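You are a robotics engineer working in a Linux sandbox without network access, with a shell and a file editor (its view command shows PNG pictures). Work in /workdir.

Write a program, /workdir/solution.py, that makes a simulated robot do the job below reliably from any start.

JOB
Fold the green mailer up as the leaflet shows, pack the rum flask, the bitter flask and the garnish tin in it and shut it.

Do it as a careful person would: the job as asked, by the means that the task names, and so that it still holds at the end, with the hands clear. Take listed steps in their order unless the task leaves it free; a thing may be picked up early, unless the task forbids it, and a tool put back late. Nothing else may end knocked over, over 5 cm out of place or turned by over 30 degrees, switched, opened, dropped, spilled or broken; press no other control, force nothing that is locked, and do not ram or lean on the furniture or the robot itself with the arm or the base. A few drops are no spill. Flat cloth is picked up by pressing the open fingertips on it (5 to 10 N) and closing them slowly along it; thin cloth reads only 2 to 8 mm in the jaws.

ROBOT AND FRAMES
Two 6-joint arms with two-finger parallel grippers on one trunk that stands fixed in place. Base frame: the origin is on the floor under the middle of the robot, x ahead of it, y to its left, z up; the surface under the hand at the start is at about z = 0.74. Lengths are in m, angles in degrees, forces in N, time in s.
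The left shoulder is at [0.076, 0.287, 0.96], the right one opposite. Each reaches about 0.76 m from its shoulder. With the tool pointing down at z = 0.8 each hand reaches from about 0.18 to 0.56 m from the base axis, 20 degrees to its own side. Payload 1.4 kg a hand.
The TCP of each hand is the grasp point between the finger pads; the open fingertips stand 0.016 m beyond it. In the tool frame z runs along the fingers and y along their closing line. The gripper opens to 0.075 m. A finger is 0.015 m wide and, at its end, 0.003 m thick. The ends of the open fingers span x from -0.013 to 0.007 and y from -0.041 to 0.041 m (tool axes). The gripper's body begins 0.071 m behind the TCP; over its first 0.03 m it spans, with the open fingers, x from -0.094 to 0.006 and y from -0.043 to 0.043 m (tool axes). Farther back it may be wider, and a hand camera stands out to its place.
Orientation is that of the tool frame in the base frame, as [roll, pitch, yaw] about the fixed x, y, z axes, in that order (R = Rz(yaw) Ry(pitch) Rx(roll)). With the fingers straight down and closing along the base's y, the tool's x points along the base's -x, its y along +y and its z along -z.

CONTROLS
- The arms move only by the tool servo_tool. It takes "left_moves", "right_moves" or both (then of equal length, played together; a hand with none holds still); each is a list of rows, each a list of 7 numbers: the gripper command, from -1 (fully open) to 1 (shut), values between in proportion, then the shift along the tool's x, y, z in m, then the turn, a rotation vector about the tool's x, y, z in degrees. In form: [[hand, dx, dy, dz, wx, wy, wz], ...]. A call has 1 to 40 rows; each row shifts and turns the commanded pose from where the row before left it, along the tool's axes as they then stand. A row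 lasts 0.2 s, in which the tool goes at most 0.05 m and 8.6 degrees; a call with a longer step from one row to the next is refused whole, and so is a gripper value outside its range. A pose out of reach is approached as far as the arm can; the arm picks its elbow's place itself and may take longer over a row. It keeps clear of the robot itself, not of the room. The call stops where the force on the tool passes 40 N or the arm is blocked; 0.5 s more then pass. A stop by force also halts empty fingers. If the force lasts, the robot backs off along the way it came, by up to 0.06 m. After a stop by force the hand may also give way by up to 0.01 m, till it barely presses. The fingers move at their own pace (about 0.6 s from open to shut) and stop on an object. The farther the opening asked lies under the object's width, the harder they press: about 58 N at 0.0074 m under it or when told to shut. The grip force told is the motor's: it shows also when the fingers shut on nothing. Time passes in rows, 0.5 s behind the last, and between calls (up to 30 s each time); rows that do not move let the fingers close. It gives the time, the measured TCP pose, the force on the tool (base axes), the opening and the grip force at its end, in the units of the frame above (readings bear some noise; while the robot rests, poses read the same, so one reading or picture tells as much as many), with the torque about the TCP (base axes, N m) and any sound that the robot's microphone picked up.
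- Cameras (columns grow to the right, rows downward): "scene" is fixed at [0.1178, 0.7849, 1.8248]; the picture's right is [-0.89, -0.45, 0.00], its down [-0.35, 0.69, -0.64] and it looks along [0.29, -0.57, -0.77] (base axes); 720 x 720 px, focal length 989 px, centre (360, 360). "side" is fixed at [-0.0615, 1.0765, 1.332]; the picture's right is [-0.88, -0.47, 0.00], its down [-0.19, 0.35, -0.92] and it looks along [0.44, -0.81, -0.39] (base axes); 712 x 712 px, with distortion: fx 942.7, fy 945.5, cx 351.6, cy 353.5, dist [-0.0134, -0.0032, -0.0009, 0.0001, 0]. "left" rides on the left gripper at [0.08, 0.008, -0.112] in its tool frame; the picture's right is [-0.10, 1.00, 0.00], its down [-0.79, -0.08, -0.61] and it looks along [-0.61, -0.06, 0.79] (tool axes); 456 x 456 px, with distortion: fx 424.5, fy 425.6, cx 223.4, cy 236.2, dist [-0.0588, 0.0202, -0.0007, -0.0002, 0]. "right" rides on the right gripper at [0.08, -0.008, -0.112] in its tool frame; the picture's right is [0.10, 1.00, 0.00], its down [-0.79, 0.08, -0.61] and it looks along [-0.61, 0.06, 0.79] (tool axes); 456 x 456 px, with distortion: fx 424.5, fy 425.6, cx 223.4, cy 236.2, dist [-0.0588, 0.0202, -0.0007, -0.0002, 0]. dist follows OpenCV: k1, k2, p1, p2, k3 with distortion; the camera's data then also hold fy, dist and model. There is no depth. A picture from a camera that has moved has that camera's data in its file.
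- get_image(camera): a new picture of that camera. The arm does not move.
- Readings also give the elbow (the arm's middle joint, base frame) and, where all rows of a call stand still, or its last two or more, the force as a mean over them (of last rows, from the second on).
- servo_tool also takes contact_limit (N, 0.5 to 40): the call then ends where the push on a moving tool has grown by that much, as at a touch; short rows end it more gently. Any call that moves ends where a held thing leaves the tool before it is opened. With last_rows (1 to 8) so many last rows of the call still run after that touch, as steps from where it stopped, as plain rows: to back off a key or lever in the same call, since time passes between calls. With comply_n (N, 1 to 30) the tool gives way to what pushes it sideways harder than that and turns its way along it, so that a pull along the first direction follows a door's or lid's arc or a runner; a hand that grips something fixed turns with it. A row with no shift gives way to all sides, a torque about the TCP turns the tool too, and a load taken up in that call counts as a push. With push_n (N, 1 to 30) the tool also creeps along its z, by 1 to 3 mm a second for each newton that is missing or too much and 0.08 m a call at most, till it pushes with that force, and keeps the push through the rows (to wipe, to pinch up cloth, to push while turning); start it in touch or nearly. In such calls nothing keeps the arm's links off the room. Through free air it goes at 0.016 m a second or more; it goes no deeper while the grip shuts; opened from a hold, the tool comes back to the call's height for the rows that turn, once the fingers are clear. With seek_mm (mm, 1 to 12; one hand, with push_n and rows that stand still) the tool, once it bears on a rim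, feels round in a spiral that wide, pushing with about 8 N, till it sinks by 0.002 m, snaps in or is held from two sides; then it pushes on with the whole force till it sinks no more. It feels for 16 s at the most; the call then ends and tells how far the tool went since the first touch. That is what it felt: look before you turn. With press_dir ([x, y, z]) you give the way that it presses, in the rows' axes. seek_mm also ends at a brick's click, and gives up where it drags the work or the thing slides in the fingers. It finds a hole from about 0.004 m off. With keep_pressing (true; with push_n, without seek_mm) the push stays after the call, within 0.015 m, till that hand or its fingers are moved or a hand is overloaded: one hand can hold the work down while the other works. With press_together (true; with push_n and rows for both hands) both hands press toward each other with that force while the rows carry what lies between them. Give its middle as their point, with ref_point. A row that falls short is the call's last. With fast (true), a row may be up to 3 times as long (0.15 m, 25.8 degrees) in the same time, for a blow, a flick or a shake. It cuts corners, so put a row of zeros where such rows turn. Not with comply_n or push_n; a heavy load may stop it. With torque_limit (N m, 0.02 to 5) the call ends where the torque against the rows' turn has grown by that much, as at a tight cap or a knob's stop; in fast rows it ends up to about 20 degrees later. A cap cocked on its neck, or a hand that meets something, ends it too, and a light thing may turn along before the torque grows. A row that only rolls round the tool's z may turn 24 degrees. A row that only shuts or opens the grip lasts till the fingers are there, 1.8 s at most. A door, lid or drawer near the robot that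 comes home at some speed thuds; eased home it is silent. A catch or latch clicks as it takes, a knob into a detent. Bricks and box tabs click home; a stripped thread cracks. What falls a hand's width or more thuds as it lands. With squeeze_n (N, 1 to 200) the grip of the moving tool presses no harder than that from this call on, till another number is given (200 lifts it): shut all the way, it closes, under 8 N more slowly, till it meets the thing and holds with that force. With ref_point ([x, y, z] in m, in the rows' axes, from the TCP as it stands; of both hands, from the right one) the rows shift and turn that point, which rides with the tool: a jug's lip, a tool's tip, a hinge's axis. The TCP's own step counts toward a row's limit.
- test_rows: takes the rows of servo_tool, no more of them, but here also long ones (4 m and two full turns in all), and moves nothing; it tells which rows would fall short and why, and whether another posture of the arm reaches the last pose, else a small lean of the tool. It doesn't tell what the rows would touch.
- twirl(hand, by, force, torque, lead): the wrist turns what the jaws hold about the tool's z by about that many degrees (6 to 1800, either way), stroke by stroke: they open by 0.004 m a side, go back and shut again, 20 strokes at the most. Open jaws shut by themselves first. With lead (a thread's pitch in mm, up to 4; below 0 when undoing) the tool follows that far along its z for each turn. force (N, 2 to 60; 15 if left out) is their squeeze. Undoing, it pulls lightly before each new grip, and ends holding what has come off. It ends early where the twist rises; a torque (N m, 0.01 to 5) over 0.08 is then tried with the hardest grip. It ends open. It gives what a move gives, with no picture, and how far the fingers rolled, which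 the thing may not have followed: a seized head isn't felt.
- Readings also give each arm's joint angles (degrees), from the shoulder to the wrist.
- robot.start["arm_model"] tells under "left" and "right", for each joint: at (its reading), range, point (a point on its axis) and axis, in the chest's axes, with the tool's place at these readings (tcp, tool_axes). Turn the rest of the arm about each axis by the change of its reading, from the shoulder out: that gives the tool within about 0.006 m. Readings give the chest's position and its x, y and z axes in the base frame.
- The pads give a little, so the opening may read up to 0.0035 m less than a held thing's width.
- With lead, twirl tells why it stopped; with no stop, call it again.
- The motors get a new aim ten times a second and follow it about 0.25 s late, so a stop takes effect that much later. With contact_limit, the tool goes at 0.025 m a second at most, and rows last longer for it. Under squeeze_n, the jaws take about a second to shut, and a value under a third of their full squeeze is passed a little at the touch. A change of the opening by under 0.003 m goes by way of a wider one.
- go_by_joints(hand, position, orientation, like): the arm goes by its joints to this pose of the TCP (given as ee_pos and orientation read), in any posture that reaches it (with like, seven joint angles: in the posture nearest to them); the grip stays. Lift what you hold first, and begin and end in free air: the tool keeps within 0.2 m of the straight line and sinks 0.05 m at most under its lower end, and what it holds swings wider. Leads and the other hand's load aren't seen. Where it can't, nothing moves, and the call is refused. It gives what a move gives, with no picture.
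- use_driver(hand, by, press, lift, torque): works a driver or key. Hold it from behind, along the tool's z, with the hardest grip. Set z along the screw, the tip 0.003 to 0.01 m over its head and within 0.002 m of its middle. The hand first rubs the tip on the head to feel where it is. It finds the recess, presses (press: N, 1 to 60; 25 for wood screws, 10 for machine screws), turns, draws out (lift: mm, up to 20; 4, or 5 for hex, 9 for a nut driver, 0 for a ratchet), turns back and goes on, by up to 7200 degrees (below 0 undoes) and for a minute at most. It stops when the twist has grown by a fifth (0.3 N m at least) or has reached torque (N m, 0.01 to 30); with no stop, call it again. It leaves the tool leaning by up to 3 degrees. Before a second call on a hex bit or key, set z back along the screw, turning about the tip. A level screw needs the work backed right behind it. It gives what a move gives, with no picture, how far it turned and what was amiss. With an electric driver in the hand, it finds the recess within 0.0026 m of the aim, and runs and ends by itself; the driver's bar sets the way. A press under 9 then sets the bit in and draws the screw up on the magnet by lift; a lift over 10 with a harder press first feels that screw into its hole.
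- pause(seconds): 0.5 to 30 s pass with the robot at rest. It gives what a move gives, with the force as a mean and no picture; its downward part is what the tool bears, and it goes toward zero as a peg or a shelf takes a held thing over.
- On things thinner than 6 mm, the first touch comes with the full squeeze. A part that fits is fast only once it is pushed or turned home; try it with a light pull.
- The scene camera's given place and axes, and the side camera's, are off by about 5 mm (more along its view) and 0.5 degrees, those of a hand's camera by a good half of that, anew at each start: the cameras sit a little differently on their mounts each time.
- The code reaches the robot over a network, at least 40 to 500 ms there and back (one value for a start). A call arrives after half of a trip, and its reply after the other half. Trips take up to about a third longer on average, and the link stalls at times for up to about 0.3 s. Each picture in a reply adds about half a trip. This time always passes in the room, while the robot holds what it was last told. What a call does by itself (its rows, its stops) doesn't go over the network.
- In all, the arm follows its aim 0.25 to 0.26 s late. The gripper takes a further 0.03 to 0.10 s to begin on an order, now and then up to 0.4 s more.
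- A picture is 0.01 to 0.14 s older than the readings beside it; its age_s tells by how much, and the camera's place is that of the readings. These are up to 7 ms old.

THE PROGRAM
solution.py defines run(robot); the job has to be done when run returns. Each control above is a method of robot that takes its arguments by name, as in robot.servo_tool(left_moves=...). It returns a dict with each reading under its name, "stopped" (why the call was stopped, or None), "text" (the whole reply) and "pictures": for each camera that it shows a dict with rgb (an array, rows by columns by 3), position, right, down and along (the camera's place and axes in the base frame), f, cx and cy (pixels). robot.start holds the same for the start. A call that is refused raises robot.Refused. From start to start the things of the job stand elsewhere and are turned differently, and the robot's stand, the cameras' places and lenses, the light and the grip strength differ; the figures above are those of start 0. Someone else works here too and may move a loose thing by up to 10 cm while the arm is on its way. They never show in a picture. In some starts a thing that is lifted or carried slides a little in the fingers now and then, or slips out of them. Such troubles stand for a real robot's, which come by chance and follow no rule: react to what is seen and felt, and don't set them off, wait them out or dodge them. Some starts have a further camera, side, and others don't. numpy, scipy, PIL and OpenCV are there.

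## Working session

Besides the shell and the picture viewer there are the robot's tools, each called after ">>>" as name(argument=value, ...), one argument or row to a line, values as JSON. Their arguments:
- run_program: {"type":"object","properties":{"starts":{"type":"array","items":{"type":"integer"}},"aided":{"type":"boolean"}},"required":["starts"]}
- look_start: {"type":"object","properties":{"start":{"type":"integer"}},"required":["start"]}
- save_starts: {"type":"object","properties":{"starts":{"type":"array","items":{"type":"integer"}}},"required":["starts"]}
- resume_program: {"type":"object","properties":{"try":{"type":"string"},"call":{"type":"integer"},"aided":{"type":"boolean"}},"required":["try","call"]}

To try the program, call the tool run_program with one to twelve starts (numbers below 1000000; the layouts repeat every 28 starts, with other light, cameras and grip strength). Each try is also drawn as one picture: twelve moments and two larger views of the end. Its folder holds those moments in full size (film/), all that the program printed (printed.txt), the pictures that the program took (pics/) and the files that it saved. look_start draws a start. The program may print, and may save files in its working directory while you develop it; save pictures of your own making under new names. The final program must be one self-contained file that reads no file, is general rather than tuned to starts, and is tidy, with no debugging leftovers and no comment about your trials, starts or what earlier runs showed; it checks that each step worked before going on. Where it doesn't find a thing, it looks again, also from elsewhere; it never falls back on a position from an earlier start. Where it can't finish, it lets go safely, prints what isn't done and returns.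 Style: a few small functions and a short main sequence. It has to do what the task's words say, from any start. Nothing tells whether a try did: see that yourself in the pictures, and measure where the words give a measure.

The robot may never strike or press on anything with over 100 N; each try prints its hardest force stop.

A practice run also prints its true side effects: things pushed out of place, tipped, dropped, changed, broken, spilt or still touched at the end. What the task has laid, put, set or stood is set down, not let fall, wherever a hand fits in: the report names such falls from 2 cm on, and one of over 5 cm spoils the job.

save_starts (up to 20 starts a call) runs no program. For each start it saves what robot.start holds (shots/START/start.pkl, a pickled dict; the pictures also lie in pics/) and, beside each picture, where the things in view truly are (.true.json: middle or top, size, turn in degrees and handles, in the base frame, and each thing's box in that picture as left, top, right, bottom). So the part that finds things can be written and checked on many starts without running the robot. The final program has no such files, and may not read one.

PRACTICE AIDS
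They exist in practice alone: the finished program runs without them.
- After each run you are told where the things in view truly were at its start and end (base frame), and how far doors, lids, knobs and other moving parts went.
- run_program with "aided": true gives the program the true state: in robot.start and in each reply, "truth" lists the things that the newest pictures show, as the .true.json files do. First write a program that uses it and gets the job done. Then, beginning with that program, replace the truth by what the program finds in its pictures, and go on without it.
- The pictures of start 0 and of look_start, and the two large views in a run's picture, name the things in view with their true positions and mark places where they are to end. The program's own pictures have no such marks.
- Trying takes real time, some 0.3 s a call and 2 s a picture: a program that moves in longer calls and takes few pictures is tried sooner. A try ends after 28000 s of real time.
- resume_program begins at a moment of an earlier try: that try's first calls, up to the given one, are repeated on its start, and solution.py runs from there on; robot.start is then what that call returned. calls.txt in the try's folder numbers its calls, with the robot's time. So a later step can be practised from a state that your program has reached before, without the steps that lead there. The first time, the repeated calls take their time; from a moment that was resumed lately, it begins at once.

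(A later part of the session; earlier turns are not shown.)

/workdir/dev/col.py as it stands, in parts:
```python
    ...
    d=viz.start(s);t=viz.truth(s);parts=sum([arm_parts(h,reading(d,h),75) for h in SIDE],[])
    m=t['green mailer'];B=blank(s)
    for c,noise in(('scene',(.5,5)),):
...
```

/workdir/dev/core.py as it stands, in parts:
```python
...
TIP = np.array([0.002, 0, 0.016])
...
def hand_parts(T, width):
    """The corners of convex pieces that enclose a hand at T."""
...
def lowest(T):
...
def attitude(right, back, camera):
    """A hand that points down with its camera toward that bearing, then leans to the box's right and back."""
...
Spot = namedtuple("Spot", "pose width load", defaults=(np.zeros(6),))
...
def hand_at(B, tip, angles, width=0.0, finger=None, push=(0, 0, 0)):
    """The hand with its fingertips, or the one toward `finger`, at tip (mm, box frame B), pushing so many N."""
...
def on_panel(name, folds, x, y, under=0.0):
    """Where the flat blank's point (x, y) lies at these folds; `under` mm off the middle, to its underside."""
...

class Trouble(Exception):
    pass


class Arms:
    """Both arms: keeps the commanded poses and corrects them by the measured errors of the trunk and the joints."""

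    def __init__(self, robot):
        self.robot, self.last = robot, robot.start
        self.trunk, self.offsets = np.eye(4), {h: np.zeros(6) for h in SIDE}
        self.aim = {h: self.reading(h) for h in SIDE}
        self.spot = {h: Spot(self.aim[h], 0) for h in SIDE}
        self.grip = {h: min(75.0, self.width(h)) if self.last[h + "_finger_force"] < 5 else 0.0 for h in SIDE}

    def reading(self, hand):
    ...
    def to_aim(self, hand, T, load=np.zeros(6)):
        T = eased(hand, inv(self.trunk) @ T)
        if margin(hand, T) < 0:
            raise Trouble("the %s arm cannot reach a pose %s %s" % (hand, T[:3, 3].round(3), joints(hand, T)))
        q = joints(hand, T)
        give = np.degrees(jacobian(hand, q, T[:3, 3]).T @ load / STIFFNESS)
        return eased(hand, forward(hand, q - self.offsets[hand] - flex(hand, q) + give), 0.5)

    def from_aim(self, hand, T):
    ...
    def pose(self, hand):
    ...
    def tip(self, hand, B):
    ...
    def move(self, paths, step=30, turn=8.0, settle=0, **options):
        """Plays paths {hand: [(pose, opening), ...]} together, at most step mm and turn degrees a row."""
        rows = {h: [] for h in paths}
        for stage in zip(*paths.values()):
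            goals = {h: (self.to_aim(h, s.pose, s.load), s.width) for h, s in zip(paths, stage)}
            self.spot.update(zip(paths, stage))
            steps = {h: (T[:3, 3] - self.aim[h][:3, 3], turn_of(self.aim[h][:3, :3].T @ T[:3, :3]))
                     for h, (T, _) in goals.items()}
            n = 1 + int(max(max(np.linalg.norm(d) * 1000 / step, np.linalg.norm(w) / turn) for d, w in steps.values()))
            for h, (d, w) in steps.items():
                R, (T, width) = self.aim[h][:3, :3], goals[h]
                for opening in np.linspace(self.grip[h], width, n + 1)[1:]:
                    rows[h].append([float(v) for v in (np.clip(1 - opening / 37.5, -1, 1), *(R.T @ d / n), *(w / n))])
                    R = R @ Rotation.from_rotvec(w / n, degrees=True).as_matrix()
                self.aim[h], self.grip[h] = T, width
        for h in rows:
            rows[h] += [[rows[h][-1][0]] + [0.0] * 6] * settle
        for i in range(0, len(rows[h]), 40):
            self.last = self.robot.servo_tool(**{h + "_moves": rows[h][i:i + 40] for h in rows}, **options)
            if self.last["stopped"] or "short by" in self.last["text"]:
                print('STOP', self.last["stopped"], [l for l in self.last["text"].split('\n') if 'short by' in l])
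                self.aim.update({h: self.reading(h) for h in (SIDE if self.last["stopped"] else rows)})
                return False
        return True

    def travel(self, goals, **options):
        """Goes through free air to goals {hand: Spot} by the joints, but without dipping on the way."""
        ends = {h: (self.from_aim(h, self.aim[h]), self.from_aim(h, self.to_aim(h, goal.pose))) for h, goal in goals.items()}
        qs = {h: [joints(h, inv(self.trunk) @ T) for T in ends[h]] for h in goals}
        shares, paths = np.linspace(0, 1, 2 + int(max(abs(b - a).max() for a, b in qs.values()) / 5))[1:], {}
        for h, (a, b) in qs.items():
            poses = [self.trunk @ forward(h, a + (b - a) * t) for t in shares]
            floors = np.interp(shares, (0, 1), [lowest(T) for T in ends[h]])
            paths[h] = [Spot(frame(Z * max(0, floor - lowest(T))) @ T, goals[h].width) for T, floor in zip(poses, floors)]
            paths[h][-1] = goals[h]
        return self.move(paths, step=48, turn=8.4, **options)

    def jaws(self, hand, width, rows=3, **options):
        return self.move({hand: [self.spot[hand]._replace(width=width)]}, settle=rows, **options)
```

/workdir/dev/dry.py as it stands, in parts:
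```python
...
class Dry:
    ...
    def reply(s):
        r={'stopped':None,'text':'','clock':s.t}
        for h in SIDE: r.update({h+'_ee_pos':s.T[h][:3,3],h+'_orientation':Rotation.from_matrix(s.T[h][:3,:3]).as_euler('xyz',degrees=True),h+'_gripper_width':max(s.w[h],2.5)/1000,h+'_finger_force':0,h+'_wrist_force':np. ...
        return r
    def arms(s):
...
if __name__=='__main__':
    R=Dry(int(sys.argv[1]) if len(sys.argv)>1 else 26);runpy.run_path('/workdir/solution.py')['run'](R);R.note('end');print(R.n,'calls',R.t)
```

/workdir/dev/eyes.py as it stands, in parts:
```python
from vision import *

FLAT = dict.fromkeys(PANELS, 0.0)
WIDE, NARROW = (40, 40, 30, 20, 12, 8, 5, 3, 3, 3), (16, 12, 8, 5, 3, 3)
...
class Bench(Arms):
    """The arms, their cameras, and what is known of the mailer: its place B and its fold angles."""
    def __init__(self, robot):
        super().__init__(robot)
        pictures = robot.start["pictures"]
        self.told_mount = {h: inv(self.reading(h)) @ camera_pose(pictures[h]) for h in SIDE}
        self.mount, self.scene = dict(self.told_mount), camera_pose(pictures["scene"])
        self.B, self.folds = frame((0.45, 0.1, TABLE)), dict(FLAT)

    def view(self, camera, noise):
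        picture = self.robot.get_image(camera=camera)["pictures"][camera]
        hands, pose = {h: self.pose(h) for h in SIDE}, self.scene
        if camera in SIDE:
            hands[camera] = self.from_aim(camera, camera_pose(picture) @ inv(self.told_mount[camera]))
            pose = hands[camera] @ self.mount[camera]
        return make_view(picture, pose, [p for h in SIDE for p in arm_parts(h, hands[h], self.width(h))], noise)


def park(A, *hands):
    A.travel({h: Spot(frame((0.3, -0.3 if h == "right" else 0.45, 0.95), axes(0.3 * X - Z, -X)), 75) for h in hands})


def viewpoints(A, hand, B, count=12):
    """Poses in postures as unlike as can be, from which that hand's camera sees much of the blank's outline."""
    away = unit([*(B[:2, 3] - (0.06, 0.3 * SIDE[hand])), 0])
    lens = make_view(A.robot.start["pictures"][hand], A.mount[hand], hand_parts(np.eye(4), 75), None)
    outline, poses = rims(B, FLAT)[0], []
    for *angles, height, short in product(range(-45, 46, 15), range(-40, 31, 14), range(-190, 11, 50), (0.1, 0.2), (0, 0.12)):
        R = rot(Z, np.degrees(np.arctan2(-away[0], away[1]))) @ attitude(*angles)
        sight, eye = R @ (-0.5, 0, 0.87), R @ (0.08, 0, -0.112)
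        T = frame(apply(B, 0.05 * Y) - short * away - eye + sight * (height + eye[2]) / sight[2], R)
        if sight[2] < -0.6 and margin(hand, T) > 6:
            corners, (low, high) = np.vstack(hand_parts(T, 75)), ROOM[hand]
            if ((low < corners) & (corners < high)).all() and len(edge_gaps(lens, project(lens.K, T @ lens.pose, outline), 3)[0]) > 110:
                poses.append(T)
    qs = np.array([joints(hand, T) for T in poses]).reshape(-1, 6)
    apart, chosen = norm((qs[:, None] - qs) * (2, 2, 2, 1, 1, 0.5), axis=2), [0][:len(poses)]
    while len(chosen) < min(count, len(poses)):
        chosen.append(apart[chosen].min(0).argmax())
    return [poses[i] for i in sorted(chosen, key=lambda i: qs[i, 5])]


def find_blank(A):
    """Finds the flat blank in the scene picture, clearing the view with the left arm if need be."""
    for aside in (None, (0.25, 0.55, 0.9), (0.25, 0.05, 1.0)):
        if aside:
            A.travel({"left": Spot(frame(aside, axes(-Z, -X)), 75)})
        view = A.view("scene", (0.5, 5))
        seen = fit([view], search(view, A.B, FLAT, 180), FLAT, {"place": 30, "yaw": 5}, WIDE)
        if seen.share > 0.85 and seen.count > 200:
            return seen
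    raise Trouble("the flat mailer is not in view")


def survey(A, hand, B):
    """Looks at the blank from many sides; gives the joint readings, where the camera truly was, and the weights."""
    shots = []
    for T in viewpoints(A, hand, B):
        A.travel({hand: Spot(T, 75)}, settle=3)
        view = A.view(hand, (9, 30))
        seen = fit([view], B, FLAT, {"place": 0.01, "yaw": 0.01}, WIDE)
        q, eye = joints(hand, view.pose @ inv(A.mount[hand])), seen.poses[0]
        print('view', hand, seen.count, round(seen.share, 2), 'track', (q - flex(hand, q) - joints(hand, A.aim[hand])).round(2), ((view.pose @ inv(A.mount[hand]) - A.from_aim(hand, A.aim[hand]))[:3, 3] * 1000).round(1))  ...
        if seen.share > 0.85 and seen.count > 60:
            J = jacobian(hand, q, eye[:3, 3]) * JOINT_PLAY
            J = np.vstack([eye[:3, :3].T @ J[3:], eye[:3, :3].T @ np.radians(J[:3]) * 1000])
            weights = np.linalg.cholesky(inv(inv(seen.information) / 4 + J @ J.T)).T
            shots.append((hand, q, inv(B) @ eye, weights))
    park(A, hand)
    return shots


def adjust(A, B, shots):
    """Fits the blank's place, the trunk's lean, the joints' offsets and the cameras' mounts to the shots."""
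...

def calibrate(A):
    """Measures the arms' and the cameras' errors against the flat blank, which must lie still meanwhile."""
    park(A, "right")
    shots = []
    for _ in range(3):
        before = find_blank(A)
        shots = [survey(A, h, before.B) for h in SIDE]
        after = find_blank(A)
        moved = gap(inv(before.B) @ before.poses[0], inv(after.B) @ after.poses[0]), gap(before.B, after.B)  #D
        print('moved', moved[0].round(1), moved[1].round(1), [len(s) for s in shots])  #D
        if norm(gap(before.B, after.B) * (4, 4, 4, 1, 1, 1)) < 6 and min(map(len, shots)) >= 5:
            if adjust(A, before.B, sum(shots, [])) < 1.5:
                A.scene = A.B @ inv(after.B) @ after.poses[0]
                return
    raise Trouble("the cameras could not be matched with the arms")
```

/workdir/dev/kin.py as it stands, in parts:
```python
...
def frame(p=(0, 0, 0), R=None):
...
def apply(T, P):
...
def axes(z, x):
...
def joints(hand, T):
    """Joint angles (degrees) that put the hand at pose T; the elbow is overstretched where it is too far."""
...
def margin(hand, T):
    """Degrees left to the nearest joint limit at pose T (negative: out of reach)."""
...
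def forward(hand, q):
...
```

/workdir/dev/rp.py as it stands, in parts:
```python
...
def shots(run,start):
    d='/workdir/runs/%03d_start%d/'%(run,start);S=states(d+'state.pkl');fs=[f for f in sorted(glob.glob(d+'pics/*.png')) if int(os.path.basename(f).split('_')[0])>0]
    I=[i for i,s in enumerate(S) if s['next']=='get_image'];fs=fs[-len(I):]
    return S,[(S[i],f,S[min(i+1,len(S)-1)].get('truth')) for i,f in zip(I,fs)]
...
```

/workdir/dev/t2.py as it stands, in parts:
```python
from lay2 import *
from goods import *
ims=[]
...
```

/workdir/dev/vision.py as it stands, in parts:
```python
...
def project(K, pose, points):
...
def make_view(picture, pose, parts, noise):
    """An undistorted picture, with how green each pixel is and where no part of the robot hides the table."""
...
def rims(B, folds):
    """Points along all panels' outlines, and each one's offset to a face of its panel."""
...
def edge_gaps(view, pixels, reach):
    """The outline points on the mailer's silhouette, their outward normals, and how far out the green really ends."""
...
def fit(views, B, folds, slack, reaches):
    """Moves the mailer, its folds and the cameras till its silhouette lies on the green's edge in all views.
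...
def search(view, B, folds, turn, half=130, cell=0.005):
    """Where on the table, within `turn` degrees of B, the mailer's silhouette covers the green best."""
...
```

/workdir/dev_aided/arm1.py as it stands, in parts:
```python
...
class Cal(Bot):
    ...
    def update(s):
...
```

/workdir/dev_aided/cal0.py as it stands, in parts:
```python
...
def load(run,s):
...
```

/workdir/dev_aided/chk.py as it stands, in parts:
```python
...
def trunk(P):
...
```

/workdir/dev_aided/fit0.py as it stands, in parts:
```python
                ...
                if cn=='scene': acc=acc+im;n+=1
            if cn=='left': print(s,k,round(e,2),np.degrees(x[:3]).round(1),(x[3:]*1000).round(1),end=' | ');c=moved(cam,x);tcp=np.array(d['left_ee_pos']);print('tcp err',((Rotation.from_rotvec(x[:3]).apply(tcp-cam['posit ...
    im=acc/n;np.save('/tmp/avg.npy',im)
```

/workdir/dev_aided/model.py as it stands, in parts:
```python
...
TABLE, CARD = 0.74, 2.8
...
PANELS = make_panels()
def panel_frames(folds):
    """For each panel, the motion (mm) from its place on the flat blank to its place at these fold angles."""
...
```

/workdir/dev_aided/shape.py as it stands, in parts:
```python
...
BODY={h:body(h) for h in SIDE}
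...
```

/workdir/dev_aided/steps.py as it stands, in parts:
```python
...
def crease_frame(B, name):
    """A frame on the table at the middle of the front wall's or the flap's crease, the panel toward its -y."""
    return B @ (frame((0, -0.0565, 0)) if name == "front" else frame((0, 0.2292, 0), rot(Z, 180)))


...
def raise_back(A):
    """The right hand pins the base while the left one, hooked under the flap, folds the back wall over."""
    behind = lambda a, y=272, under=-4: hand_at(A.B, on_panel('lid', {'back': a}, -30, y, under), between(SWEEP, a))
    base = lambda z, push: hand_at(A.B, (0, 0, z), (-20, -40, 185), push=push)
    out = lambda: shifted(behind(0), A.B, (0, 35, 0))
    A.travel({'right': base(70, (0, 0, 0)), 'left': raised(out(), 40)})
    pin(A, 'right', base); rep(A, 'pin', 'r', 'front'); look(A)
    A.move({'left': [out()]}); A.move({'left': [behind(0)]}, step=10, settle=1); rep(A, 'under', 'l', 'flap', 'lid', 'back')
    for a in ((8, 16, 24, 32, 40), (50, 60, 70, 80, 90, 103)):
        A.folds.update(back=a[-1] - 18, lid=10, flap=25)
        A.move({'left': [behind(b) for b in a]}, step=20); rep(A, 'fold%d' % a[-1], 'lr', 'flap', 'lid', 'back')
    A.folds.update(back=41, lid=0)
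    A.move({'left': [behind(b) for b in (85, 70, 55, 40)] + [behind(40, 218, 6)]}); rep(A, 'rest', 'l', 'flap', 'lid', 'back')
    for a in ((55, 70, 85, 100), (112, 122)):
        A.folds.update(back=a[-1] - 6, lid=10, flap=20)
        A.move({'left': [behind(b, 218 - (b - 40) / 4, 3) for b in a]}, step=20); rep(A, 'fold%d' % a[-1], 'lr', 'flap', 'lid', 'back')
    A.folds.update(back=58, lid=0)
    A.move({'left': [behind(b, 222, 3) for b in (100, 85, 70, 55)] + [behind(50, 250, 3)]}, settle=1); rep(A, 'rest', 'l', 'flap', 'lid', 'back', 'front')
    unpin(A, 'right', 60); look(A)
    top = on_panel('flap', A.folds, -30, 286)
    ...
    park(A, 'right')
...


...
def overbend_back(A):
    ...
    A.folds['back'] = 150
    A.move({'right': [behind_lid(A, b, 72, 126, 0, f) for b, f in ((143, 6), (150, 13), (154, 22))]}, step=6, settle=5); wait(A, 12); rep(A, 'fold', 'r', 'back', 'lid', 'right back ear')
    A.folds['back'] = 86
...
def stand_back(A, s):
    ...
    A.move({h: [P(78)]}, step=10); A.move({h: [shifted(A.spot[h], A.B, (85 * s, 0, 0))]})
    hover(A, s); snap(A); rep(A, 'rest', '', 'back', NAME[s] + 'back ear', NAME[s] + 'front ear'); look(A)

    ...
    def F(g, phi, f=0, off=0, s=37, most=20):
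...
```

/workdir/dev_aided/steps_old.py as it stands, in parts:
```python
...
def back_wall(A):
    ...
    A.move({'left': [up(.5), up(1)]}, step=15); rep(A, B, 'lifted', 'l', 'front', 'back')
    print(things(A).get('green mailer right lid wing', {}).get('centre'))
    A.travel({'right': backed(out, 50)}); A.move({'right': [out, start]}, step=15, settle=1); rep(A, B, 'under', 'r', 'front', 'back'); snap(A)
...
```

```bash
cd /workdir; python3 - <<'E'
s=open('dev/core.py').read()
s=s.replace('''class Trouble(Exception):
    pass
''','''class Trouble(Exception):
    """A step cannot be done."""


class Bump(Trouble):
    """A move ended early: the hand met something or lost what it held."""
''')
s=s.replace('''self.robot, self.last = robot, robot.start
''','''self.robot, self.last, self.clicks = robot, robot.start, 0
''')
a=s.index('            if self.last["stopped"] or "short by"');b=s.index('    def travel')
s=s[:a]+'''            self.clicks += self.last["text"].count("click")
            if self.last["stopped"] or "short by" in self.last["text"]:
                miss = max(norm(gap(self.aim[h], self.reading(h))[3:]) for h in rows)
                self.aim.update({h: self.reading(h) for h in (SIDE if self.last["stopped"] else rows)})
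                if self.last["stopped"] or miss > 10:
                    raise Bump(self.last["stopped"] or "an arm fell short of its aim")

    def go(self, hand, *spots, **options):
        self.move({hand: spots}, **options)

'''+s[b:]
s=s.replace('''    def travel(self, goals, **options):
        """Goes through free air to goals {hand: Spot} by the joints, but without dipping on the way."""
        ends = {h: (self.from_aim(h, self.aim[h]), self.from_aim(h, self.to_aim(h, goal.pose))) for h, goal in goals.items()}
        qs = {h: [joints(h, inv(self.trunk) @ T) for T in ends[h]] for h in goals}
        shares, paths = np.linspace(0, 1, 2 + int(max(abs(b - a).max() for a, b in qs.values()) / 5))[1:], {}
        for h, (a, b) in qs.items():
            poses = [self.trunk @ forward(h, a + (b - a) * t) for t in shares]
            floors = np.interp(shares, (0, 1), [lowest(T) for T in ends[h]])
            paths[h] = [Spot(frame(Z * max(0, floor - lowest(T))) @ T, goals[h].width) for T, floor in zip(poses, floors)]
            paths[h][-1] = goals[h]
        return self.move(paths, step=48, turn=8.4, **options)
''','''    def travel(self, hand, goal, **options):
        """Goes through free air to the goal by the joints, but without dipping on the way."""
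        ends = [self.from_aim(hand, T) for T in (self.aim[hand], self.to_aim(hand, goal.pose))]
        a, b = [joints(hand, inv(self.trunk) @ T) for T in ends]
        shares = np.linspace(0, 1, 2 + int(abs(b - a).max() / 5))[1:-1]
        poses = [self.trunk @ forward(hand, a + (b - a) * t) for t in shares]
        floors = np.interp(shares, (0, 1), [lowest(T) for T in ends])
        way = [Spot(frame(Z * max(0, floor - lowest(T))) @ T, goal.width) for T, floor in zip(poses, floors)]
        self.go(hand, *way, goal, step=48, turn=8.4, **options)
''')
s=s.replace('''        return self.move({hand: [self.spot[hand]._replace(width=width)]}, settle=rows, **options)''','''        self.go(hand, self.spot[hand]._replace(width=width), settle=rows, **options)''')
s=s.replace('''"the %s arm cannot reach a pose %s %s" % (hand, T[:3, 3].round(3), joints(hand, T))''','''"the %s arm cannot reach %s" % (hand, T[:3, 3].round(2))''')
open('dev/core.py','w').write(s)

s=open('dev/eyes.py').read()
s=s.replace('from vision import *','from goods import *')
s=s.replace('''        self.B, self.folds = frame((0.45, 0.1, TABLE)), dict(FLAT)
''','''        self.lens = {h: make_view(pictures[h], self.mount[h], hand_parts(np.eye(4), 75), None) for h in SIDE}
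        self.B, self.folds = frame((0.45, 0.1, TABLE)), dict(FLAT)
''')
s=s.replace('''

def park(A, *hands):
    A.travel({h: Spot(frame((0.3, -0.3 if h == "right" else 0.45, 0.95), axes(0.3 * X - Z, -X)), 75) for h in hands})
''','''
    def in_sight(self, hand, T, outline):
        """How many points of the mailer's silhouette the hand's camera would see from pose T."""
        lens = self.lens[hand]
        return len(edge_gaps(lens, project(lens.K, T @ lens.pose, outline), 3)[0])

    def look(self, *loose):
        """Measures anew where the mailer lies and how far the folds named stand up."""
        outline = rims(self.B, self.folds)[0]
        views = [self.view("scene", (0.1, 1.5))] + [self.view(h, (0.5, 2) if self.spot[h].load.any() else (0.2, 1))
                                                    for h in SIDE if self.in_sight(h, self.pose(h), outline) > 25]
        slack = {"place": 8, "yaw": 3, **{name: 12 if name in loose else 1.5 for name in self.folds if name != "base"}}
        seen = fit(views, self.B, self.folds, slack, NARROW)
        if seen.share < 0.6:
            tries = [fit(views, B, self.folds, slack, WIDE) for B in (self.B, search(views[0], self.B, self.folds, 40))]
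            seen = max(seen, *tries, key=lambda f: f.share)
        self.seen = seen  #D
        self.B = seen.B
        self.folds.update({name: seen.folds[name] for name in loose})


def park(A, hand):
    """Takes the hand aside, from where its camera watches the middle of the table."""
    place, bearing = {"left": ((0.27, 0.5, 0.95), -55), "right": ((0.3, -0.27, 0.95), 70)}[hand]
    A.travel(hand, Spot(frame(place, rot(Z, bearing) @ attitude(-15, 0, 180)), 75))
''')
s=s.replace('''    lens = make_view(A.robot.start["pictures"][hand], A.mount[hand], hand_parts(np.eye(4), 75), None)
''','')
s=s.replace('''len(edge_gaps(lens, project(lens.K, T @ lens.pose, outline), 3)[0]) > 110''','A.in_sight(hand, T, outline) > 110')
s=s.replace('A.travel({"left": Spot(frame(aside, axes(-Z, -X)), 75)})','A.travel("left", Spot(frame(aside, axes(-Z, -X)), 75))')
s=s.replace('A.travel({hand: Spot(T, 75)}, settle=3)','A.travel(hand, Spot(T, 75), settle=3)')
s='\n'.join(l for l in s.split('\n') if not l.strip().startswith("print('view'"))
a=s.index('def calibrate')
s=s[:a]+'''def calibrate(A):
    """Measures the arms' and the cameras' errors against the flat blank, which must lie still meanwhile."""
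    start = A.pose("right")
    A.go("right", Spot(frame(Y * max(0, -0.35 - start[1, 3])) @ start, 75), step=48)
    park(A, "right")
    for _ in range(3):
        before = find_blank(A)
        shots = [survey(A, h, before.B) for h in SIDE]
        view = A.view("scene", (0.02, 0.2))._replace(pose=before.poses[0])
        after = fit([view], before.B, FLAT, {"place": 30, "yaw": 5}, WIDE)
        print('moved', gap(before.B, after.B).round(1), round(after.share, 2), after.count, [len(s) for s in shots])  #D
        if after.share > 0.8 and norm(gap(before.B, after.B) * (4, 4, 4, 1, 1, 1)) < 4 and min(map(len, shots)) >= 5:
            if adjust(A, before.B, sum(shots, [])) < 1.5:
                A.scene = A.B @ inv(before.B) @ before.poses[0]
                return
    raise Trouble("the cameras could not be matched with the arms")
'''
open('dev/eyes.py','w').write(s)
E
cat > dev/aid.py <<'E'
from eyes import *
import eyes,goods,pickle,os,glob,sys
np.set_printoptions(suppress=True,linewidth=200)
NAMES={'front':'front wall','back':'back wall','lid':'lid','flap':'tuck flap'}
for s in('left ','right '): NAMES.update({s+'front ear':s+'front ear',s+'back ear':s+'back ear',s+'wing':s+'lid wing',s+'outer':s+'outer wall',s+'top':s+'wall top',s+'inner':s+'inner wall'})
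def dry(r): return type(r).__name__=='Dry'
def things(truth): return {t['name']:t for t in truth or []}
def true_folds(truth):
    t=things(truth); return {k:t['green mailer '+v]['now'] for k,v in NAMES.items() if 'green mailer '+v in t}
def true_box(truth,full=False):
    t=things(truth);f=true_folds(truth);F=panel_frames(f);P=[];Q=[];
    if len([n for n in f if PANELS[n][0]=='base'])+('green mailer' in t)<2: return None
    if 'green mailer' in t: P.append([0,0,1.4]);Q.append(t['green mailer']['centre'])
    for n in f:
        par,pt,out,poly=PANELS[n];p=par
        while p!='base' and p in f: p=PANELS[p][0]
        if p!='base': continue
        poly=np.array(poly);P.append(apply(F[n],[*(poly.min(0)+poly.max(0))/2,0]));Q.append(t['green mailer '+NAMES[n]]['centre'])
    full=full and len(P)>3
    P=np.array(P)/1000;Q=np.array(Q);p,q=P-P.mean(0),Q-Q.mean(0)
    if full:
        R=Rotation.align_vectors(q,p)[0].as_matrix();return frame(Q.mean(0)-R@P.mean(0),R)
    R=rot(Z,np.degrees(np.arctan2((p[:,0]*q[:,1]-p[:,1]*q[:,0]).sum(),(p[:,:2]*q[:,:2]).sum())))
    return frame([*(Q.mean(0)-R@P.mean(0))[:2],TABLE],R)
def short(n): return n.replace('left ','l').replace('right ','r').replace(' ear','E').replace('front','fr').replace('back','bk')
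def nums(v,k=0): return ' '.join(('%.*f'%(k,x)).replace('-0','0') if round(x,k)==0 else '%.*f'%(k,x) for x in v)
def truth_of(A): return getattr(A.robot,'truth',None)
def log(*a):
    with open('log.txt','a') as g: print(*a,file=g)
def where():
    f,o=sys._getframe(),[]
    while f:
        if os.path.basename(f.f_code.co_filename) in('steps.py','solution.py','exp.py','main.py') and f.f_code.co_name not in('run','persist','approach','<lambda>'): o.append('%s:%d'%(f.f_code.co_name,f.f_lineno))
        f=f.f_back
    return o[0] if o else ''
def states(f):
    out=[]
    with open(f,'rb') as g:
        try:
            while True: out.append(pickle.load(g))
        except EOFError: return out
def recall(run,call,start='*'):
    return [v for v in states(glob.glob('/workdir/runs/%03d_start%s/state.pkl'%(run,start))[0]) if v['calls']<=call][-1]|{'calls':call}
class Logged:
    def __init__(s,robot): s.r=robot;s.start=robot.start;s.Refused=robot.Refused;s.truth=robot.start.get('truth');s.told={};s.fresh={}
    def __getattr__(s,n):
        def f(**k):
            A=s.A
            with open('state.pkl','ab') as g: pickle.dump({k:v for k,v in A.__dict__.items() if k not in('robot','last','lens','seen')}|{'truth':s.truth,'next':n,'where':where(),'last':{k:v for k,v in A.last.items() if k not in('pictures','truth')}},g)
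            r=getattr(s.r,n)(**k);A.calls+=1
            if n!='get_image': s.fresh={}
            s.fresh.update(things(r.get('truth')));s.truth=list(s.fresh.values())
            if n=='servo_tool' and hasattr(A,'W'): A.last=r;s.rep([h for h in SIDE if h+'_moves' in k],r)
            return r
        return f
    def rep(s,hands,r):
        A=s.A;B=A.B;T=true_box(s.truth,True);o=['#%d'%A.calls,where()]
        for h in hands: o.append('%s[%s]e[%s]F[%s]w%.1f'%(h[0],nums(A.tip(h,B)),nums(A.tip(h,B)-apply(inv(B)@A.spot[h].pose,TIP)*1000),nums(B[:3,:3].T@r[h+'_wrist_force']),A.width(h)))
        for n,v in true_folds(s.truth).items():
            if abs(v-s.told.get(n,0))>1.5: s.told[n]=v;o.append('%s=%.0f'%(short(n),v))
        if T is not None:
            D=gap(B,A.W@T)
            if abs(D[3:]).max()>2.5 or abs(D[:3]).max()>1.5: o.append('box[%s|%s]'%(nums(D[3:]),nums(D[:3])))
        o+=[l[:170].upper() for l in r['text'].split('\n') if 'heard' in l or 'short by' in l]+[r['stopped'] or '']
        log(*o)
def watch(A,fix):
    plain=Bench.look
    def look(A,*loose):
        want=dict(A.folds);plain(A,*loose);tr=truth_of(A);T=true_box(tr);f=true_folds(tr);S=A.seen
        o=['  look',where(),'v%d n%d sh%.2f'%(len(S.poses),S.count,S.share)]
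        if T is not None:
            D=gap(A.W@T,A.B)[[3,4,2]];o.append('err[%s]'%nums(D,1))
            if fix and(abs(D)>(4,4,2)).any(): A.B=A.W@T;o.append('FIXB')
        for n in want:
            if n in loose or abs(f.get(n,want[n])-want[n])>4:
                o.append('%s%s:%.0f>%.0f(%.0f)/%s'%('' if n in loose else '!',short(n),want[n],S.folds[n],S.spread.get(n,0),'%.0f'%f[n] if n in f else '?'))
                if fix and n in f and abs(f[n]-A.folds[n])>6: A.folds[n]=f[n];o.append('FIX')
        log(*o)
    Bench.look=look
def setup(robot,resume=None,fix=False):
    if dry(robot): return robot.arms()
    L=Logged(robot);A=Bench.__new__(Bench);eyes.print=goods.print=log
    if resume:
        t=robot.start.get('clock') or robot.start['taken'];p=robot.start['left_ee_pos']
        st=min((v for f in glob.glob('/workdir/runs/%03d_start*/state.pkl'%resume) for v in states(f)[::-1]),key=lambda v:abs(v['last']['clock']-t)*.0001+norm(np.subtract(v['last']['left_ee_pos'],p))+norm(np.subtract(v['last']['right_ee_pos'],robot.start['right_ee_pos'])))
        A.__dict__.update(st);A.robot=L;A.last=robot.start;log('resume at',st['calls'],st['where'])
        import viz;P=viz.start(0)['pictures'];A.lens={h:make_view(P[h],A.mount[h],hand_parts(np.eye(4),75),None) for h in SIDE};L.A=A
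    else:
        A.__init__(L);A.calls=0;L.A=A;calibrate(A);T=true_box(truth_of(A));A.W=np.eye(4) if T is None else A.B@inv(T);log('world',gap(np.eye(4),A.W).round(1),A.last['clock'])
        A.jaws('left',75,0)
    watch(A,fix);return A
E
cat > dev/exp.py <<'E'
from aid import *
from chk import BODY,trunk
def slack(h,spots):
    m=min(margin(h,s.pose) for s in spots)
    if m<0: return m
    return min(m,min((apply(s.pose,BODY[h])[:,2].min()-.74)*1000-4 for s in spots),min(trunk(apply(s.pose,BODY[h])) for s in spots))
def choose(A,h='left',top=35):
    r=[]
    for c,x,l in product((180,0),(-75,-35,0,35,75),(-20,-10,0,10,20,30)):
        k=l*np.cos(np.radians(c));m=slack(h,[hand_at(A.B,(x,-50,z),(k,a,c),w,Y) for z,a,w in((0,-3,75),(0,top,60),(40,0,75),(45,0,0))])
        r.append((min(m,10)-abs(l)/10-abs(abs(x)-35)/30,m,c,x,k))
    log(max(r));return max(r)[2:]
def ratchet(A,h,c,x,k,S,F,top,n=4,turn=5):
    for i in range(n):
        P=lambda z,a,w,push=(0,0,0): hand_at(A.B,(x,-50,z),(k,a,c),w,Y,push)
        if i==0: A.travel(h,P(60,0,75));A.look()
        A.go(h,P(10,-2,75));A.go(h,P(0,-2,75),step=5,settle=1)
        A.go(h,P(2.8,-3,75,(0,0,-20)),step=8,settle=1)
        A.go(h,P(2.8,-3,70,F)._replace(width=45),settle=5,squeeze_n=S)
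        w=A.width(h)
        A.go(h,*[P(2.8,a,w,F)._replace(width=45) for a in(top/3,top*2/3,top)],turn=turn)
        A.go(h,P(2.8,top-3,w,(0,0,-12))._replace(width=75),settle=2)
        A.go(h,P(15,10,75),settle=1);A.folds['front']+=7;A.look('front')
        if A.folds['front']>15: break
def zipper(A,h,c,x,k,lean,push=8):
    th=A.folds['front'];u=np.array([0,np.sin(np.radians(lean)),-np.cos(np.radians(lean))])
    edge=lambda a:on_panel('front',{'front':a},x,-119.4,1.4)
    d=min(20,(edge(th)[2]-3.5)/-u[2])
    width=lambda a:(d*np.cos(np.radians(a+lean))+2.8)/np.sin(np.radians(a+lean))
    P=lambda a,w,f=0,off=(0,0,0):hand_at(A.B,edge(a)+d*u+off,(k,-lean,c),w,-Y,(0,0,-f))
    w0=min(75,width(th)+14)
    A.go(h,P(th,w0,0,(0,-8,15)),P(th,w0,0,(0,-6,0)),step=10,settle=1)
    A.go(h,P(th,width(th)+3),step=4,settle=1,squeeze_n=200)
    for a in np.array_split(np.linspace(th,90-lean,13),3): A.go(h,*[P(b,width(b),push) for b in a],step=3)
    A.go(h,P(90-lean,0),settle=3)
    R=lambda a:hand_at(A.B,on_panel('front',{'front':a},x,-119.4+d),(k,a-90,c))
    A.go(h,R(90),step=8,settle=1);A.folds['front']=88;A.look('front')
E
cat > solution.py <<'E'
import sys; sys.path[:0]=['/workdir/dev','/workdir']
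from exp import *
def run(robot):
    A=setup(robot,fix=True);h='left';c,x,k=choose(A)
    ratchet(A,h,c,x,k,10,(0,4,-22),35)
    zipper(A,h,c,x,k,0)
E
python3 -c "
import sys;sys.path[:0]=['dev','.']
from exp import *
for h,p,b in(('left',(0.27, 0.5, 0.95), -55),('right',(0.3, -0.27, 0.95), 70)):
    T=frame(p,rot(Z,b)@attitude(-15,0,180));print(joints(h,T).round(),T[:3,:3]@(-.61,0,.79))"
```

```text
[-44.   5. 105.  72.  75. -99.] [ 0.45523718 -0.65014607 -0.60520179]
[  7.  -8. 118.  63.  77. -62.] [ 0.27145516  0.74581693 -0.60520179]
```

>>> run_program(
  starts=[26,7,27,13],
  aided=true,
)

```text
start 26: the program crashed; ended at 177 s after 76 calls; force stops 1, the hardest at 40 N; side effects: gift box is still touched; picture: runs/060_start26/film.png
truly, at the start (base frame, m): green mailer middle [0.434, 0.072, 0.741], turned -97.0 degrees; rum flask middle [0.603, -0.36, 0.76], turned 101.0 degrees; green mailer inside top [0.437, 0.071, 0.743], turned -97.0 degrees; bitter flask middle [0.585, -0.27, 0.76], turned 97.0 degrees; garnish tin middle [0.567, -0.18, 0.759], turned 104.0 degrees; green mailer front wall middle [0.346, 0.082, 0.741], turned to 0.0 degrees (shut 90.0, open 0.0); green mailer right front ear middle [0.334, -0.038, 0.741], turned to -0.0 degrees (shut 90.0, open 0.0); green mailer left front ear middle [0.361, 0.201, 0.741], turned to -0.0 degrees (shut 90.0, open 0.0); green mailer right outer wall middle [0.419, -0.058, 0.741], turned to -0.0 degrees (shut 90.0, open 0.0); green mailer right wall top middle [0.415, -0.092, 0.741], turned to 0.0 degrees (shut 90.0, open 0.0); green mailer right inner wall middle [0.411, -0.126, 0.741], turned to 0.0 degrees (shut 90.0, open 0.0); green mailer left outer wall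 middle [0.448, 0.201, 0.741], turned to -0.0 degrees (shut 90.0, open 0.0); green mailer back wall middle [0.521, 0.062, 0.741], turned to -0.0 degrees (shut 90.0, open 0.0); green mailer right back ear middle [0.506, -0.057, 0.741], turned to 0.0 degrees (shut 90.0, open 0.0); green mailer left wall top middle [0.452, 0.235, 0.741], turned to 0.0 degrees (shut 90.0, open 0.0); green mailer left inner wall middle [0.456, 0.269, 0.741], turned to 0.0 degrees (shut 90.0, open 0.0)
truly, at the end (base frame, m): green mailer middle [0.43, 0.072, 0.742], turned -96.0 degrees; rum flask middle [0.603, -0.36, 0.76], turned 101.0 degrees; green mailer inside top [0.434, 0.072, 0.743], turned -96.0 degrees; bitter flask middle [0.585, -0.27, 0.76], turned 97.0 degrees; garnish tin middle [0.567, -0.18, 0.759], turned 104.0 degrees; green mailer front wall middle [0.344, 0.082, 0.749], turned to 14.6 degrees (shut 90.0, open 0.0); green mailer left front ear middle [0.358, 0.201, 0.749], turned to 0.0 degrees (shut 90.0, open 0.0); green mailer left outer wall middle [0.444, 0.201, 0.742], turned to 0.1 degrees (shut 90.0, open 0.0); green mailer left wall top middle [0.448, 0.236, 0.742], turned to -0.0 degrees (shut 90.0, open 0.0); green mailer right front ear middle [0.332, -0.038, 0.749], turned to 0.0 degrees (shut 90.0, open 0.0); green mailer back wall middle [0.518, 0.062, 0.742], turned to -0.0 degrees (shut 90.0, open 0.0); green mailer left inner wall middle [0.452, 0.27, 0.742], turned to -0.0 degrees (shut 90.0, open 0.0); green mailer right outer wall middle [0.416, -0.057, 0.742], turned to 0.1 degrees (shut 90.0, open 0.0); green mailer left back ear middle [0.529, 0.182, 0.742], turned to 0.0 degrees (shut 90.0, open 0.0); green mailer right wall top middle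 [0.412, -0.092, 0.742], turned to -0.0 degrees (shut 90.0, open 0.0); green mailer right back ear middle [0.503, -0.057, 0.742], turned to 0.0 degrees (shut 90.0, open 0.0)
truly, parts that move: green mailer front wall turns from 90 (shut) to 0 (open) degrees: 0 at the start, 0 to 39.8 on the way, 14.6 at the end; green mailer right front ear turns from 90 (shut) to 0 (open) degrees: -0 at the start, -0 to -0 on the way, 0 at the end; green mailer left front ear turns from 90 (shut) to 0 (open) degrees: -0 at the start, -0 to -0 on the way, 0 at the end; green mailer right outer wall turns from 90 (shut) to 0 (open) degrees: -0 at the start, -0 to 0.1 on the way, 0.1 at the end; green mailer right wall top turns from 90 (shut) to 0 (open) degrees: 0 at the start, 0 to 0 on the way, -0 at the end; green mailer right inner wall turns from 90 (shut) to 0 (open) degrees: 0 at the start, 0 to 0 on the way, 0 at the end; green mailer left outer wall turns from 90 (shut) to 0 (open) degrees: -0 at the start, -0 to 0.1 on the way, 0.1 at the end; green mailer back wall turns from 90 (shut) to 0 (open) degrees: -0 at the start, -0 to -0 on the way, -0 at the end
Traceback (most recent call last):
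  File "solution.py", line 5, in run
    ratchet(A,h,c,x,k,10,(0,4,-22),35)
    ~~~~~~~^^^^^^^^^^^^^^^^^^^^^^^^^^^
  File "/workdir/dev/exp.py", line 19, in ratchet
    A.go(h,P(2.8,-3,70,F)._replace(width=45),settle=5,squeeze_n=S)
    ~~~~^^^^^^^^^^^^^^^^^^^^^^^^^^^^^^^^^^^^^^^^^^^^^^^^^^^^^^^^^^
  File "/workdir/dev/core.py", line 132, in go
    self.move({hand: spots}, **options)
    ~~~~~~~~~^^^^^^^^^^^^^^^^^^^^^^^^^^
  File "/workdir/dev/core.py", line 129, in move
    raise Bump(self.last["stopped"] or "an arm fell short of its aim")
core.Bump: stopped in row 4 (left hand): the force on the tool passed its limit at 40 N (the readings are from after the stop); the commanded pose is now the measured one

start 7: the program crashed; ended at 172 s after 83 calls; force stops 1, the hardest at 40 N; side effects: gift box front is still touched; picture: runs/060_start7/film.png
truly, at the start (base frame, m): green mailer middle [0.339, 0.252, 0.741], turned -80.0 degrees; rum flask middle [0.513, -0.299, 0.76], turned 100.0 degrees; green mailer inside top [0.343, 0.252, 0.743], turned -80.0 degrees; bitter flask middle [0.496, -0.209, 0.76], turned 96.0 degrees; garnish tin middle [0.479, -0.119, 0.759], turned 103.0 degrees; green mailer right front ear middle [0.274, 0.119, 0.741], turned to -0.0 degrees (shut 90.0, open 0.0); green mailer right outer wall middle [0.361, 0.123, 0.741], turned to -0.0 degrees (shut 90.0, open 0.0); green mailer right wall top middle [0.367, 0.089, 0.741], turned to 0.0 degrees (shut 90.0, open 0.0); green mailer right inner wall middle [0.373, 0.055, 0.741], turned to 0.0 degrees (shut 90.0, open 0.0); green mailer front wall middle [0.253, 0.237, 0.741], turned to 0.0 degrees (shut 90.0, open 0.0); green mailer right back ear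 middle [0.445, 0.148, 0.741], turned to 0.0 degrees (shut 90.0, open 0.0); green mailer back wall middle [0.426, 0.266, 0.741], turned to -0.0 degrees (shut 90.0, open 0.0); green mailer right lid wing middle [0.53, 0.172, 0.741], turned to 0.0 degrees (shut 90.0, open 0.0); green mailer left front ear middle [0.234, 0.355, 0.741], turned to -0.0 degrees (shut 90.0, open 0.0); green mailer lid middle [0.511, 0.281, 0.741], turned to -0.0 degrees (shut 90.0, open 0.0); green mailer left outer wall middle [0.318, 0.38, 0.741], turned to -0.0 degrees (shut 90.0, open 0.0)
truly, at the end (base frame, m): green mailer middle [0.343, 0.252, 0.742], turned -80.0 degrees; rum flask middle [0.513, -0.299, 0.76], turned 100.0 degrees; green mailer inside top [0.346, 0.253, 0.743], turned -80.0 degrees; bitter flask middle [0.496, -0.209, 0.76], turned 96.0 degrees; garnish tin middle [0.479, -0.119, 0.759], turned 103.0 degrees; green mailer front wall middle [0.258, 0.238, 0.753], turned to 21.2 degrees (shut 90.0, open 0.0); green mailer right front ear middle [0.279, 0.12, 0.752], turned to 0.0 degrees (shut 90.0, open 0.0); green mailer right outer wall middle [0.364, 0.124, 0.742], turned to 0.8 degrees (shut 90.0, open 0.0); green mailer left front ear middle [0.239, 0.356, 0.752], turned to -0.0 degrees (shut 90.0, open 0.0); green mailer right wall top middle [0.37, 0.09, 0.742], turned to -0.1 degrees (shut 90.0, open 0.0); green mailer back wall middle [0.429, 0.267, 0.742], turned to -0.0 degrees (shut 90.0, open 0.0); green mailer right inner wall middle [0.376, 0.056, 0.743], turned to -0.1 degrees (shut 90.0, open 0.0); green mailer left outer wall middle [0.321, 0.38, 0.742], turned to 0.1 degrees (shut 90.0, open 0.0); green mailer right back ear middle [0.448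, 0.148, 0.742], turned to 0.0 degrees (shut 90.0, open 0.0); green mailer left wall top middle [0.315, 0.415, 0.742], turned to -0.0 degrees (shut 90.0, open 0.0); green mailer left back ear middle [0.408, 0.385, 0.742], turned to 0.0 degrees (shut 90.0, open 0.0)
truly, parts that move: green mailer right front ear turns from 90 (shut) to 0 (open) degrees: -0 at the start, -0 to -0 on the way, 0 at the end; green mailer right outer wall turns from 90 (shut) to 0 (open) degrees: -0 at the start, -0 to 0.8 on the way, 0.8 at the end; green mailer right wall top turns from 90 (shut) to 0 (open) degrees: 0 at the start, -0.1 to 0 on the way, -0.1 at the end; green mailer right inner wall turns from 90 (shut) to 0 (open) degrees: 0 at the start, -0.1 to 0 on the way, -0.1 at the end; green mailer front wall turns from 90 (shut) to 0 (open) degrees: 0 at the start, 0 to 48.6 on the way, 21.2 at the end; green mailer right back ear turns from 90 (shut) to 0 (open) degrees: 0 at the start, 0 to 0 on the way, 0 at the end; green mailer back wall turns from 90 (shut) to 0 (open) degrees: -0 at the start, -0.1 to -0 on the way, -0 at the end; green mailer right lid wing turns from 90 (shut) to 0 (open) degrees: 0 at the start, 0 to 0 on the way, 0 at the end
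Traceback (most recent call last):
  File "solution.py", line 6, in run
    zipper(A,h,c,x,k,0)
    ~~~~~~^^^^^^^^^^^^^
  File "/workdir/dev/exp.py", line 34, in zipper
    for a in np.array_split(np.linspace(th,90-lean,13),3): A.go(h,*[P(b,width(b),push) for b in a],step=3)
                                                           ~~~~^^^^^^^^^^^^^^^^^^^^^^^^^^^^^^^^^^^^^^^^^^^
  File "/workdir/dev/core.py", line 132, in go
    self.move({hand: spots}, **options)
    ~~~~~~~~~^^^^^^^^^^^^^^^^^^^^^^^^^^
  File "/workdir/dev/core.py", line 129, in move
    raise Bump(self.last["stopped"] or "an arm fell short of its aim")
core.Bump: stopped in row 3 (left hand): the force on the tool passed its limit at 40 N (the readings are from after the stop); the commanded pose is now the measured one

start 27: the program ran to its end; ended at 172 s after 89 calls; force stops 0; side effects: gift box front is still touched; picture: runs/060_start27/film.png
truly, at the start (base frame, m): green mailer middle [0.563, 0.234, 0.741], turned 140.0 degrees; rum flask middle [0.693, -0.122, 0.76], turned -145.0 degrees; green mailer inside top [0.561, 0.231, 0.743], turned 140.0 degrees; bitter flask middle [0.618, -0.175, 0.76], turned -149.0 degrees; garnish tin middle [0.543, -0.228, 0.759], turned -142.0 degrees; green mailer right lid wing middle [0.367, 0.169, 0.741], turned to 0.0 degrees (shut 90.0, open 0.0); green mailer tuck flap middle [0.4, 0.035, 0.741], turned to -0.0 degrees (shut 90.0, open 0.0); green mailer lid middle [0.452, 0.099, 0.741], turned to -0.0 degrees (shut 90.0, open 0.0); green mailer right back ear middle [0.416, 0.243, 0.741], turned to 0.0 degrees (shut 90.0, open 0.0); green mailer back wall middle [0.507, 0.166, 0.741], turned to -0.0 degrees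 (shut 90.0, open 0.0); green mailer left lid wing middle [0.537, 0.029, 0.741], turned to 0.0 degrees (shut 90.0, open 0.0); green mailer right outer wall middle [0.463, 0.316, 0.741], turned to -0.0 degrees (shut 90.0, open 0.0); green mailer right wall top middle [0.436, 0.339, 0.741], turned to 0.0 degrees (shut 90.0, open 0.0); green mailer right inner wall middle [0.41, 0.36, 0.741], turned to 0.0 degrees (shut 90.0, open 0.0); green mailer left back ear middle [0.601, 0.091, 0.741], turned to 0.0 degrees (shut 90.0, open 0.0)
truly, at the end (base frame, m): green mailer middle [0.556, 0.223, 0.741], turned 141.0 degrees; rum flask middle [0.693, -0.122, 0.76], turned -145.0 degrees; green mailer inside top [0.553, 0.22, 0.743], turned 141.0 degrees; bitter flask middle [0.618, -0.175, 0.76], turned -149.0 degrees; garnish tin middle [0.543, -0.228, 0.759], turned -142.0 degrees; green mailer front wall middle [0.593, 0.268, 0.773], turned to 86.3 degrees (shut 90.0, open 0.0); green mailer right front ear middle [0.499, 0.344, 0.772], turned to 0.0 degrees (shut 90.0, open 0.0); green mailer right outer wall middle [0.455, 0.304, 0.742], turned to 0.7 degrees (shut 90.0, open 0.0); green mailer right wall top middle [0.427, 0.326, 0.742], turned to -0.1 degrees (shut 90.0, open 0.0); green mailer left front ear middle [0.686, 0.193, 0.772], turned to 0.0 degrees (shut 90.0, open 0.0); green mailer back wall middle [0.5, 0.154, 0.741], turned to -0.0 degrees (shut 90.0, open 0.0); green mailer right back ear middle [0.408, 0.231, 0.742], turned to 0.4 degrees (shut 90.0, open 0.0); green mailer right inner wall middle [0.401, 0.348, 0.743], turned to -0.0 degrees (shut 90.0, open 0.0); green mailer left outer wall middle [0.657, 0.141, 0.742], turned to 0.2 degrees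 (shut 90.0, open 0.0); green mailer left wall top middle [0.684, 0.119, 0.742], turned to -0.0 degrees (shut 90.0, open 0.0); green mailer left back ear middle [0.595, 0.08, 0.742], turned to 0.1 degrees (shut 90.0, open 0.0)
truly, parts that move: green mailer right lid wing turns from 90 (shut) to 0 (open) degrees: 0 at the start, 0 to 0 on the way, 0 at the end; green mailer tuck flap turns from 90 (shut) to 0 (open) degrees: -0 at the start, -0 to -0 on the way, -0 at the end; green mailer lid turns from 90 (shut) to 0 (open) degrees: -0 at the start, -0 to -0 on the way, -0 at the end; green mailer right back ear turns from 90 (shut) to 0 (open) degrees: 0 at the start, 0 to 0.4 on the way, 0.4 at the end; green mailer back wall turns from 90 (shut) to 0 (open) degrees: -0 at the start, -0.1 to -0 on the way, -0 at the end; green mailer left lid wing turns from 90 (shut) to 0 (open) degrees: 0 at the start, 0 to 0 on the way, 0 at the end; green mailer right outer wall turns from 90 (shut) to 0 (open) degrees: -0 at the start, -0 to 0.7 on the way, 0.7 at the end; green mailer right wall top turns from 90 (shut) to 0 (open) degrees: 0 at the start, -0.1 to 0 on the way, -0.1 at the end
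/workdir/dev/aid.py:22: UserWarning: Optimal rotation is not uniquely or poorly defined for the given sets of vectors.
  R=Rotation.align_vectors(q,p)[0].as_matrix();return frame(Q.mean(0)-R@P.mean(0),R)

start 13: the program ran to its end; ended at 165 s after 90 calls; force stops 0; side effects: gift box front is still touched; picture: runs/060_start13/film.png
truly, at the start (base frame, m): green mailer middle [0.526, 0.268, 0.741], turned 45.0 degrees; rum flask middle [0.515, -0.189, 0.76], turned 81.0 degrees; green mailer inside top [0.523, 0.271, 0.743], turned 45.0 degrees; bitter flask middle [0.529, -0.098, 0.76], turned 77.0 degrees; garnish tin middle [0.543, -0.007, 0.759], turned 84.0 degrees; green mailer left inner wall middle [0.384, 0.128, 0.741], turned to 0.0 degrees (shut 90.0, open 0.0); green mailer left back ear middle [0.379, 0.245, 0.741], turned to 0.0 degrees (shut 90.0, open 0.0); green mailer left wall top middle [0.408, 0.152, 0.741], turned to 0.0 degrees (shut 90.0, open 0.0); green mailer left lid wing middle [0.324, 0.315, 0.741], turned to 0.0 degrees (shut 90.0, open 0.0); green mailer left outer wall middle [0.433, 0.177, 0.741], turned to -0.0 degrees (shut 90.0, open 0.0); green mailer left front ear middle [0.501, 0.122, 0.741], turned to -0.0 degrees (shut 90.0, open 0.0); green mailer back wall middle [0.464, 0.331, 0.741], turned to -0.0 degrees (shut 90.0, open 0.0); green mailer lid middle [0.403, 0.392, 0.741], turned to -0.0 degrees (shut 90.0, open 0.0); green mailer tuck flap middle [0.345, 0.451, 0.741], turned to -0.0 degrees (shut 90.0, open 0.0); green mailer front wall middle [0.587, 0.206, 0.741], turned to 0.0 degrees (shut 90.0, open 0.0); green mailer right lid wing middle [0.481, 0.47, 0.741], turned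 to 0.0 degrees (shut 90.0, open 0.0)
truly, at the end (base frame, m): green mailer middle [0.526, 0.269, 0.741], turned 45.0 degrees; rum flask middle [0.515, -0.189, 0.76], turned 81.0 degrees; green mailer inside top [0.523, 0.271, 0.743], turned 45.0 degrees; bitter flask middle [0.529, -0.098, 0.76], turned 77.0 degrees; garnish tin middle [0.543, -0.007, 0.759], turned 84.0 degrees; green mailer front wall middle [0.566, 0.228, 0.773], turned to 88.6 degrees (shut 90.0, open 0.0); green mailer left front ear middle [0.481, 0.143, 0.772], turned to 0.0 degrees (shut 90.0, open 0.0); green mailer left outer wall middle [0.433, 0.177, 0.742], turned to 0.3 degrees (shut 90.0, open 0.0); green mailer left wall top middle [0.409, 0.152, 0.742], turned to -0.0 degrees (shut 90.0, open 0.0); green mailer right front ear middle [0.651, 0.313, 0.772], turned to -0.0 degrees (shut 90.0, open 0.0); green mailer back wall middle [0.463, 0.331, 0.741], turned to -0.0 degrees (shut 90.0, open 0.0); green mailer left back ear middle [0.379, 0.245, 0.742], turned to 0.0 degrees (shut 90.0, open 0.0); green mailer left inner wall middle [0.384, 0.128, 0.742], turned to -0.0 degrees (shut 90.0, open 0.0); green mailer right outer wall middle [0.618, 0.36, 0.742], turned to 0.2 degrees (shut 90.0, open 0.0); green mailer right wall top middle [0.642, 0.385, 0.742], turned to -0.0 degrees (shut 90.0, open 0.0); green mailer right back ear middle [0.549, 0.415, 0.742], turned to 0.1 degrees (shut 90.0, open 0.0)
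truly, parts that move: green mailer left inner wall turns from 90 (shut) to 0 (open) degrees: 0 at the start, 0 to 0 on the way, -0 at the end; green mailer left back ear turns from 90 (shut) to 0 (open) degrees: 0 at the start, 0 to 0 on the way, 0 at the end; green mailer left wall top turns from 90 (shut) to 0 (open) degrees: 0 at the start, 0 to 0 on the way, -0 at the end; green mailer left lid wing turns from 90 (shut) to 0 (open) degrees: 0 at the start, 0 to 0 on the way, 0 at the end; green mailer left outer wall turns from 90 (shut) to 0 (open) degrees: -0 at the start, -0 to 0.3 on the way, 0.3 at the end; green mailer left front ear turns from 90 (shut) to 0 (open) degrees: -0 at the start, -0 to -0 on the way, 0 at the end; green mailer back wall turns from 90 (shut) to 0 (open) degrees: -0 at the start, -0.1 to -0 on the way, -0 at the end; green mailer lid turns from 90 (shut) to 0 (open) degrees: -0 at the start, -0 to -0 on the way, -0 at the end
```

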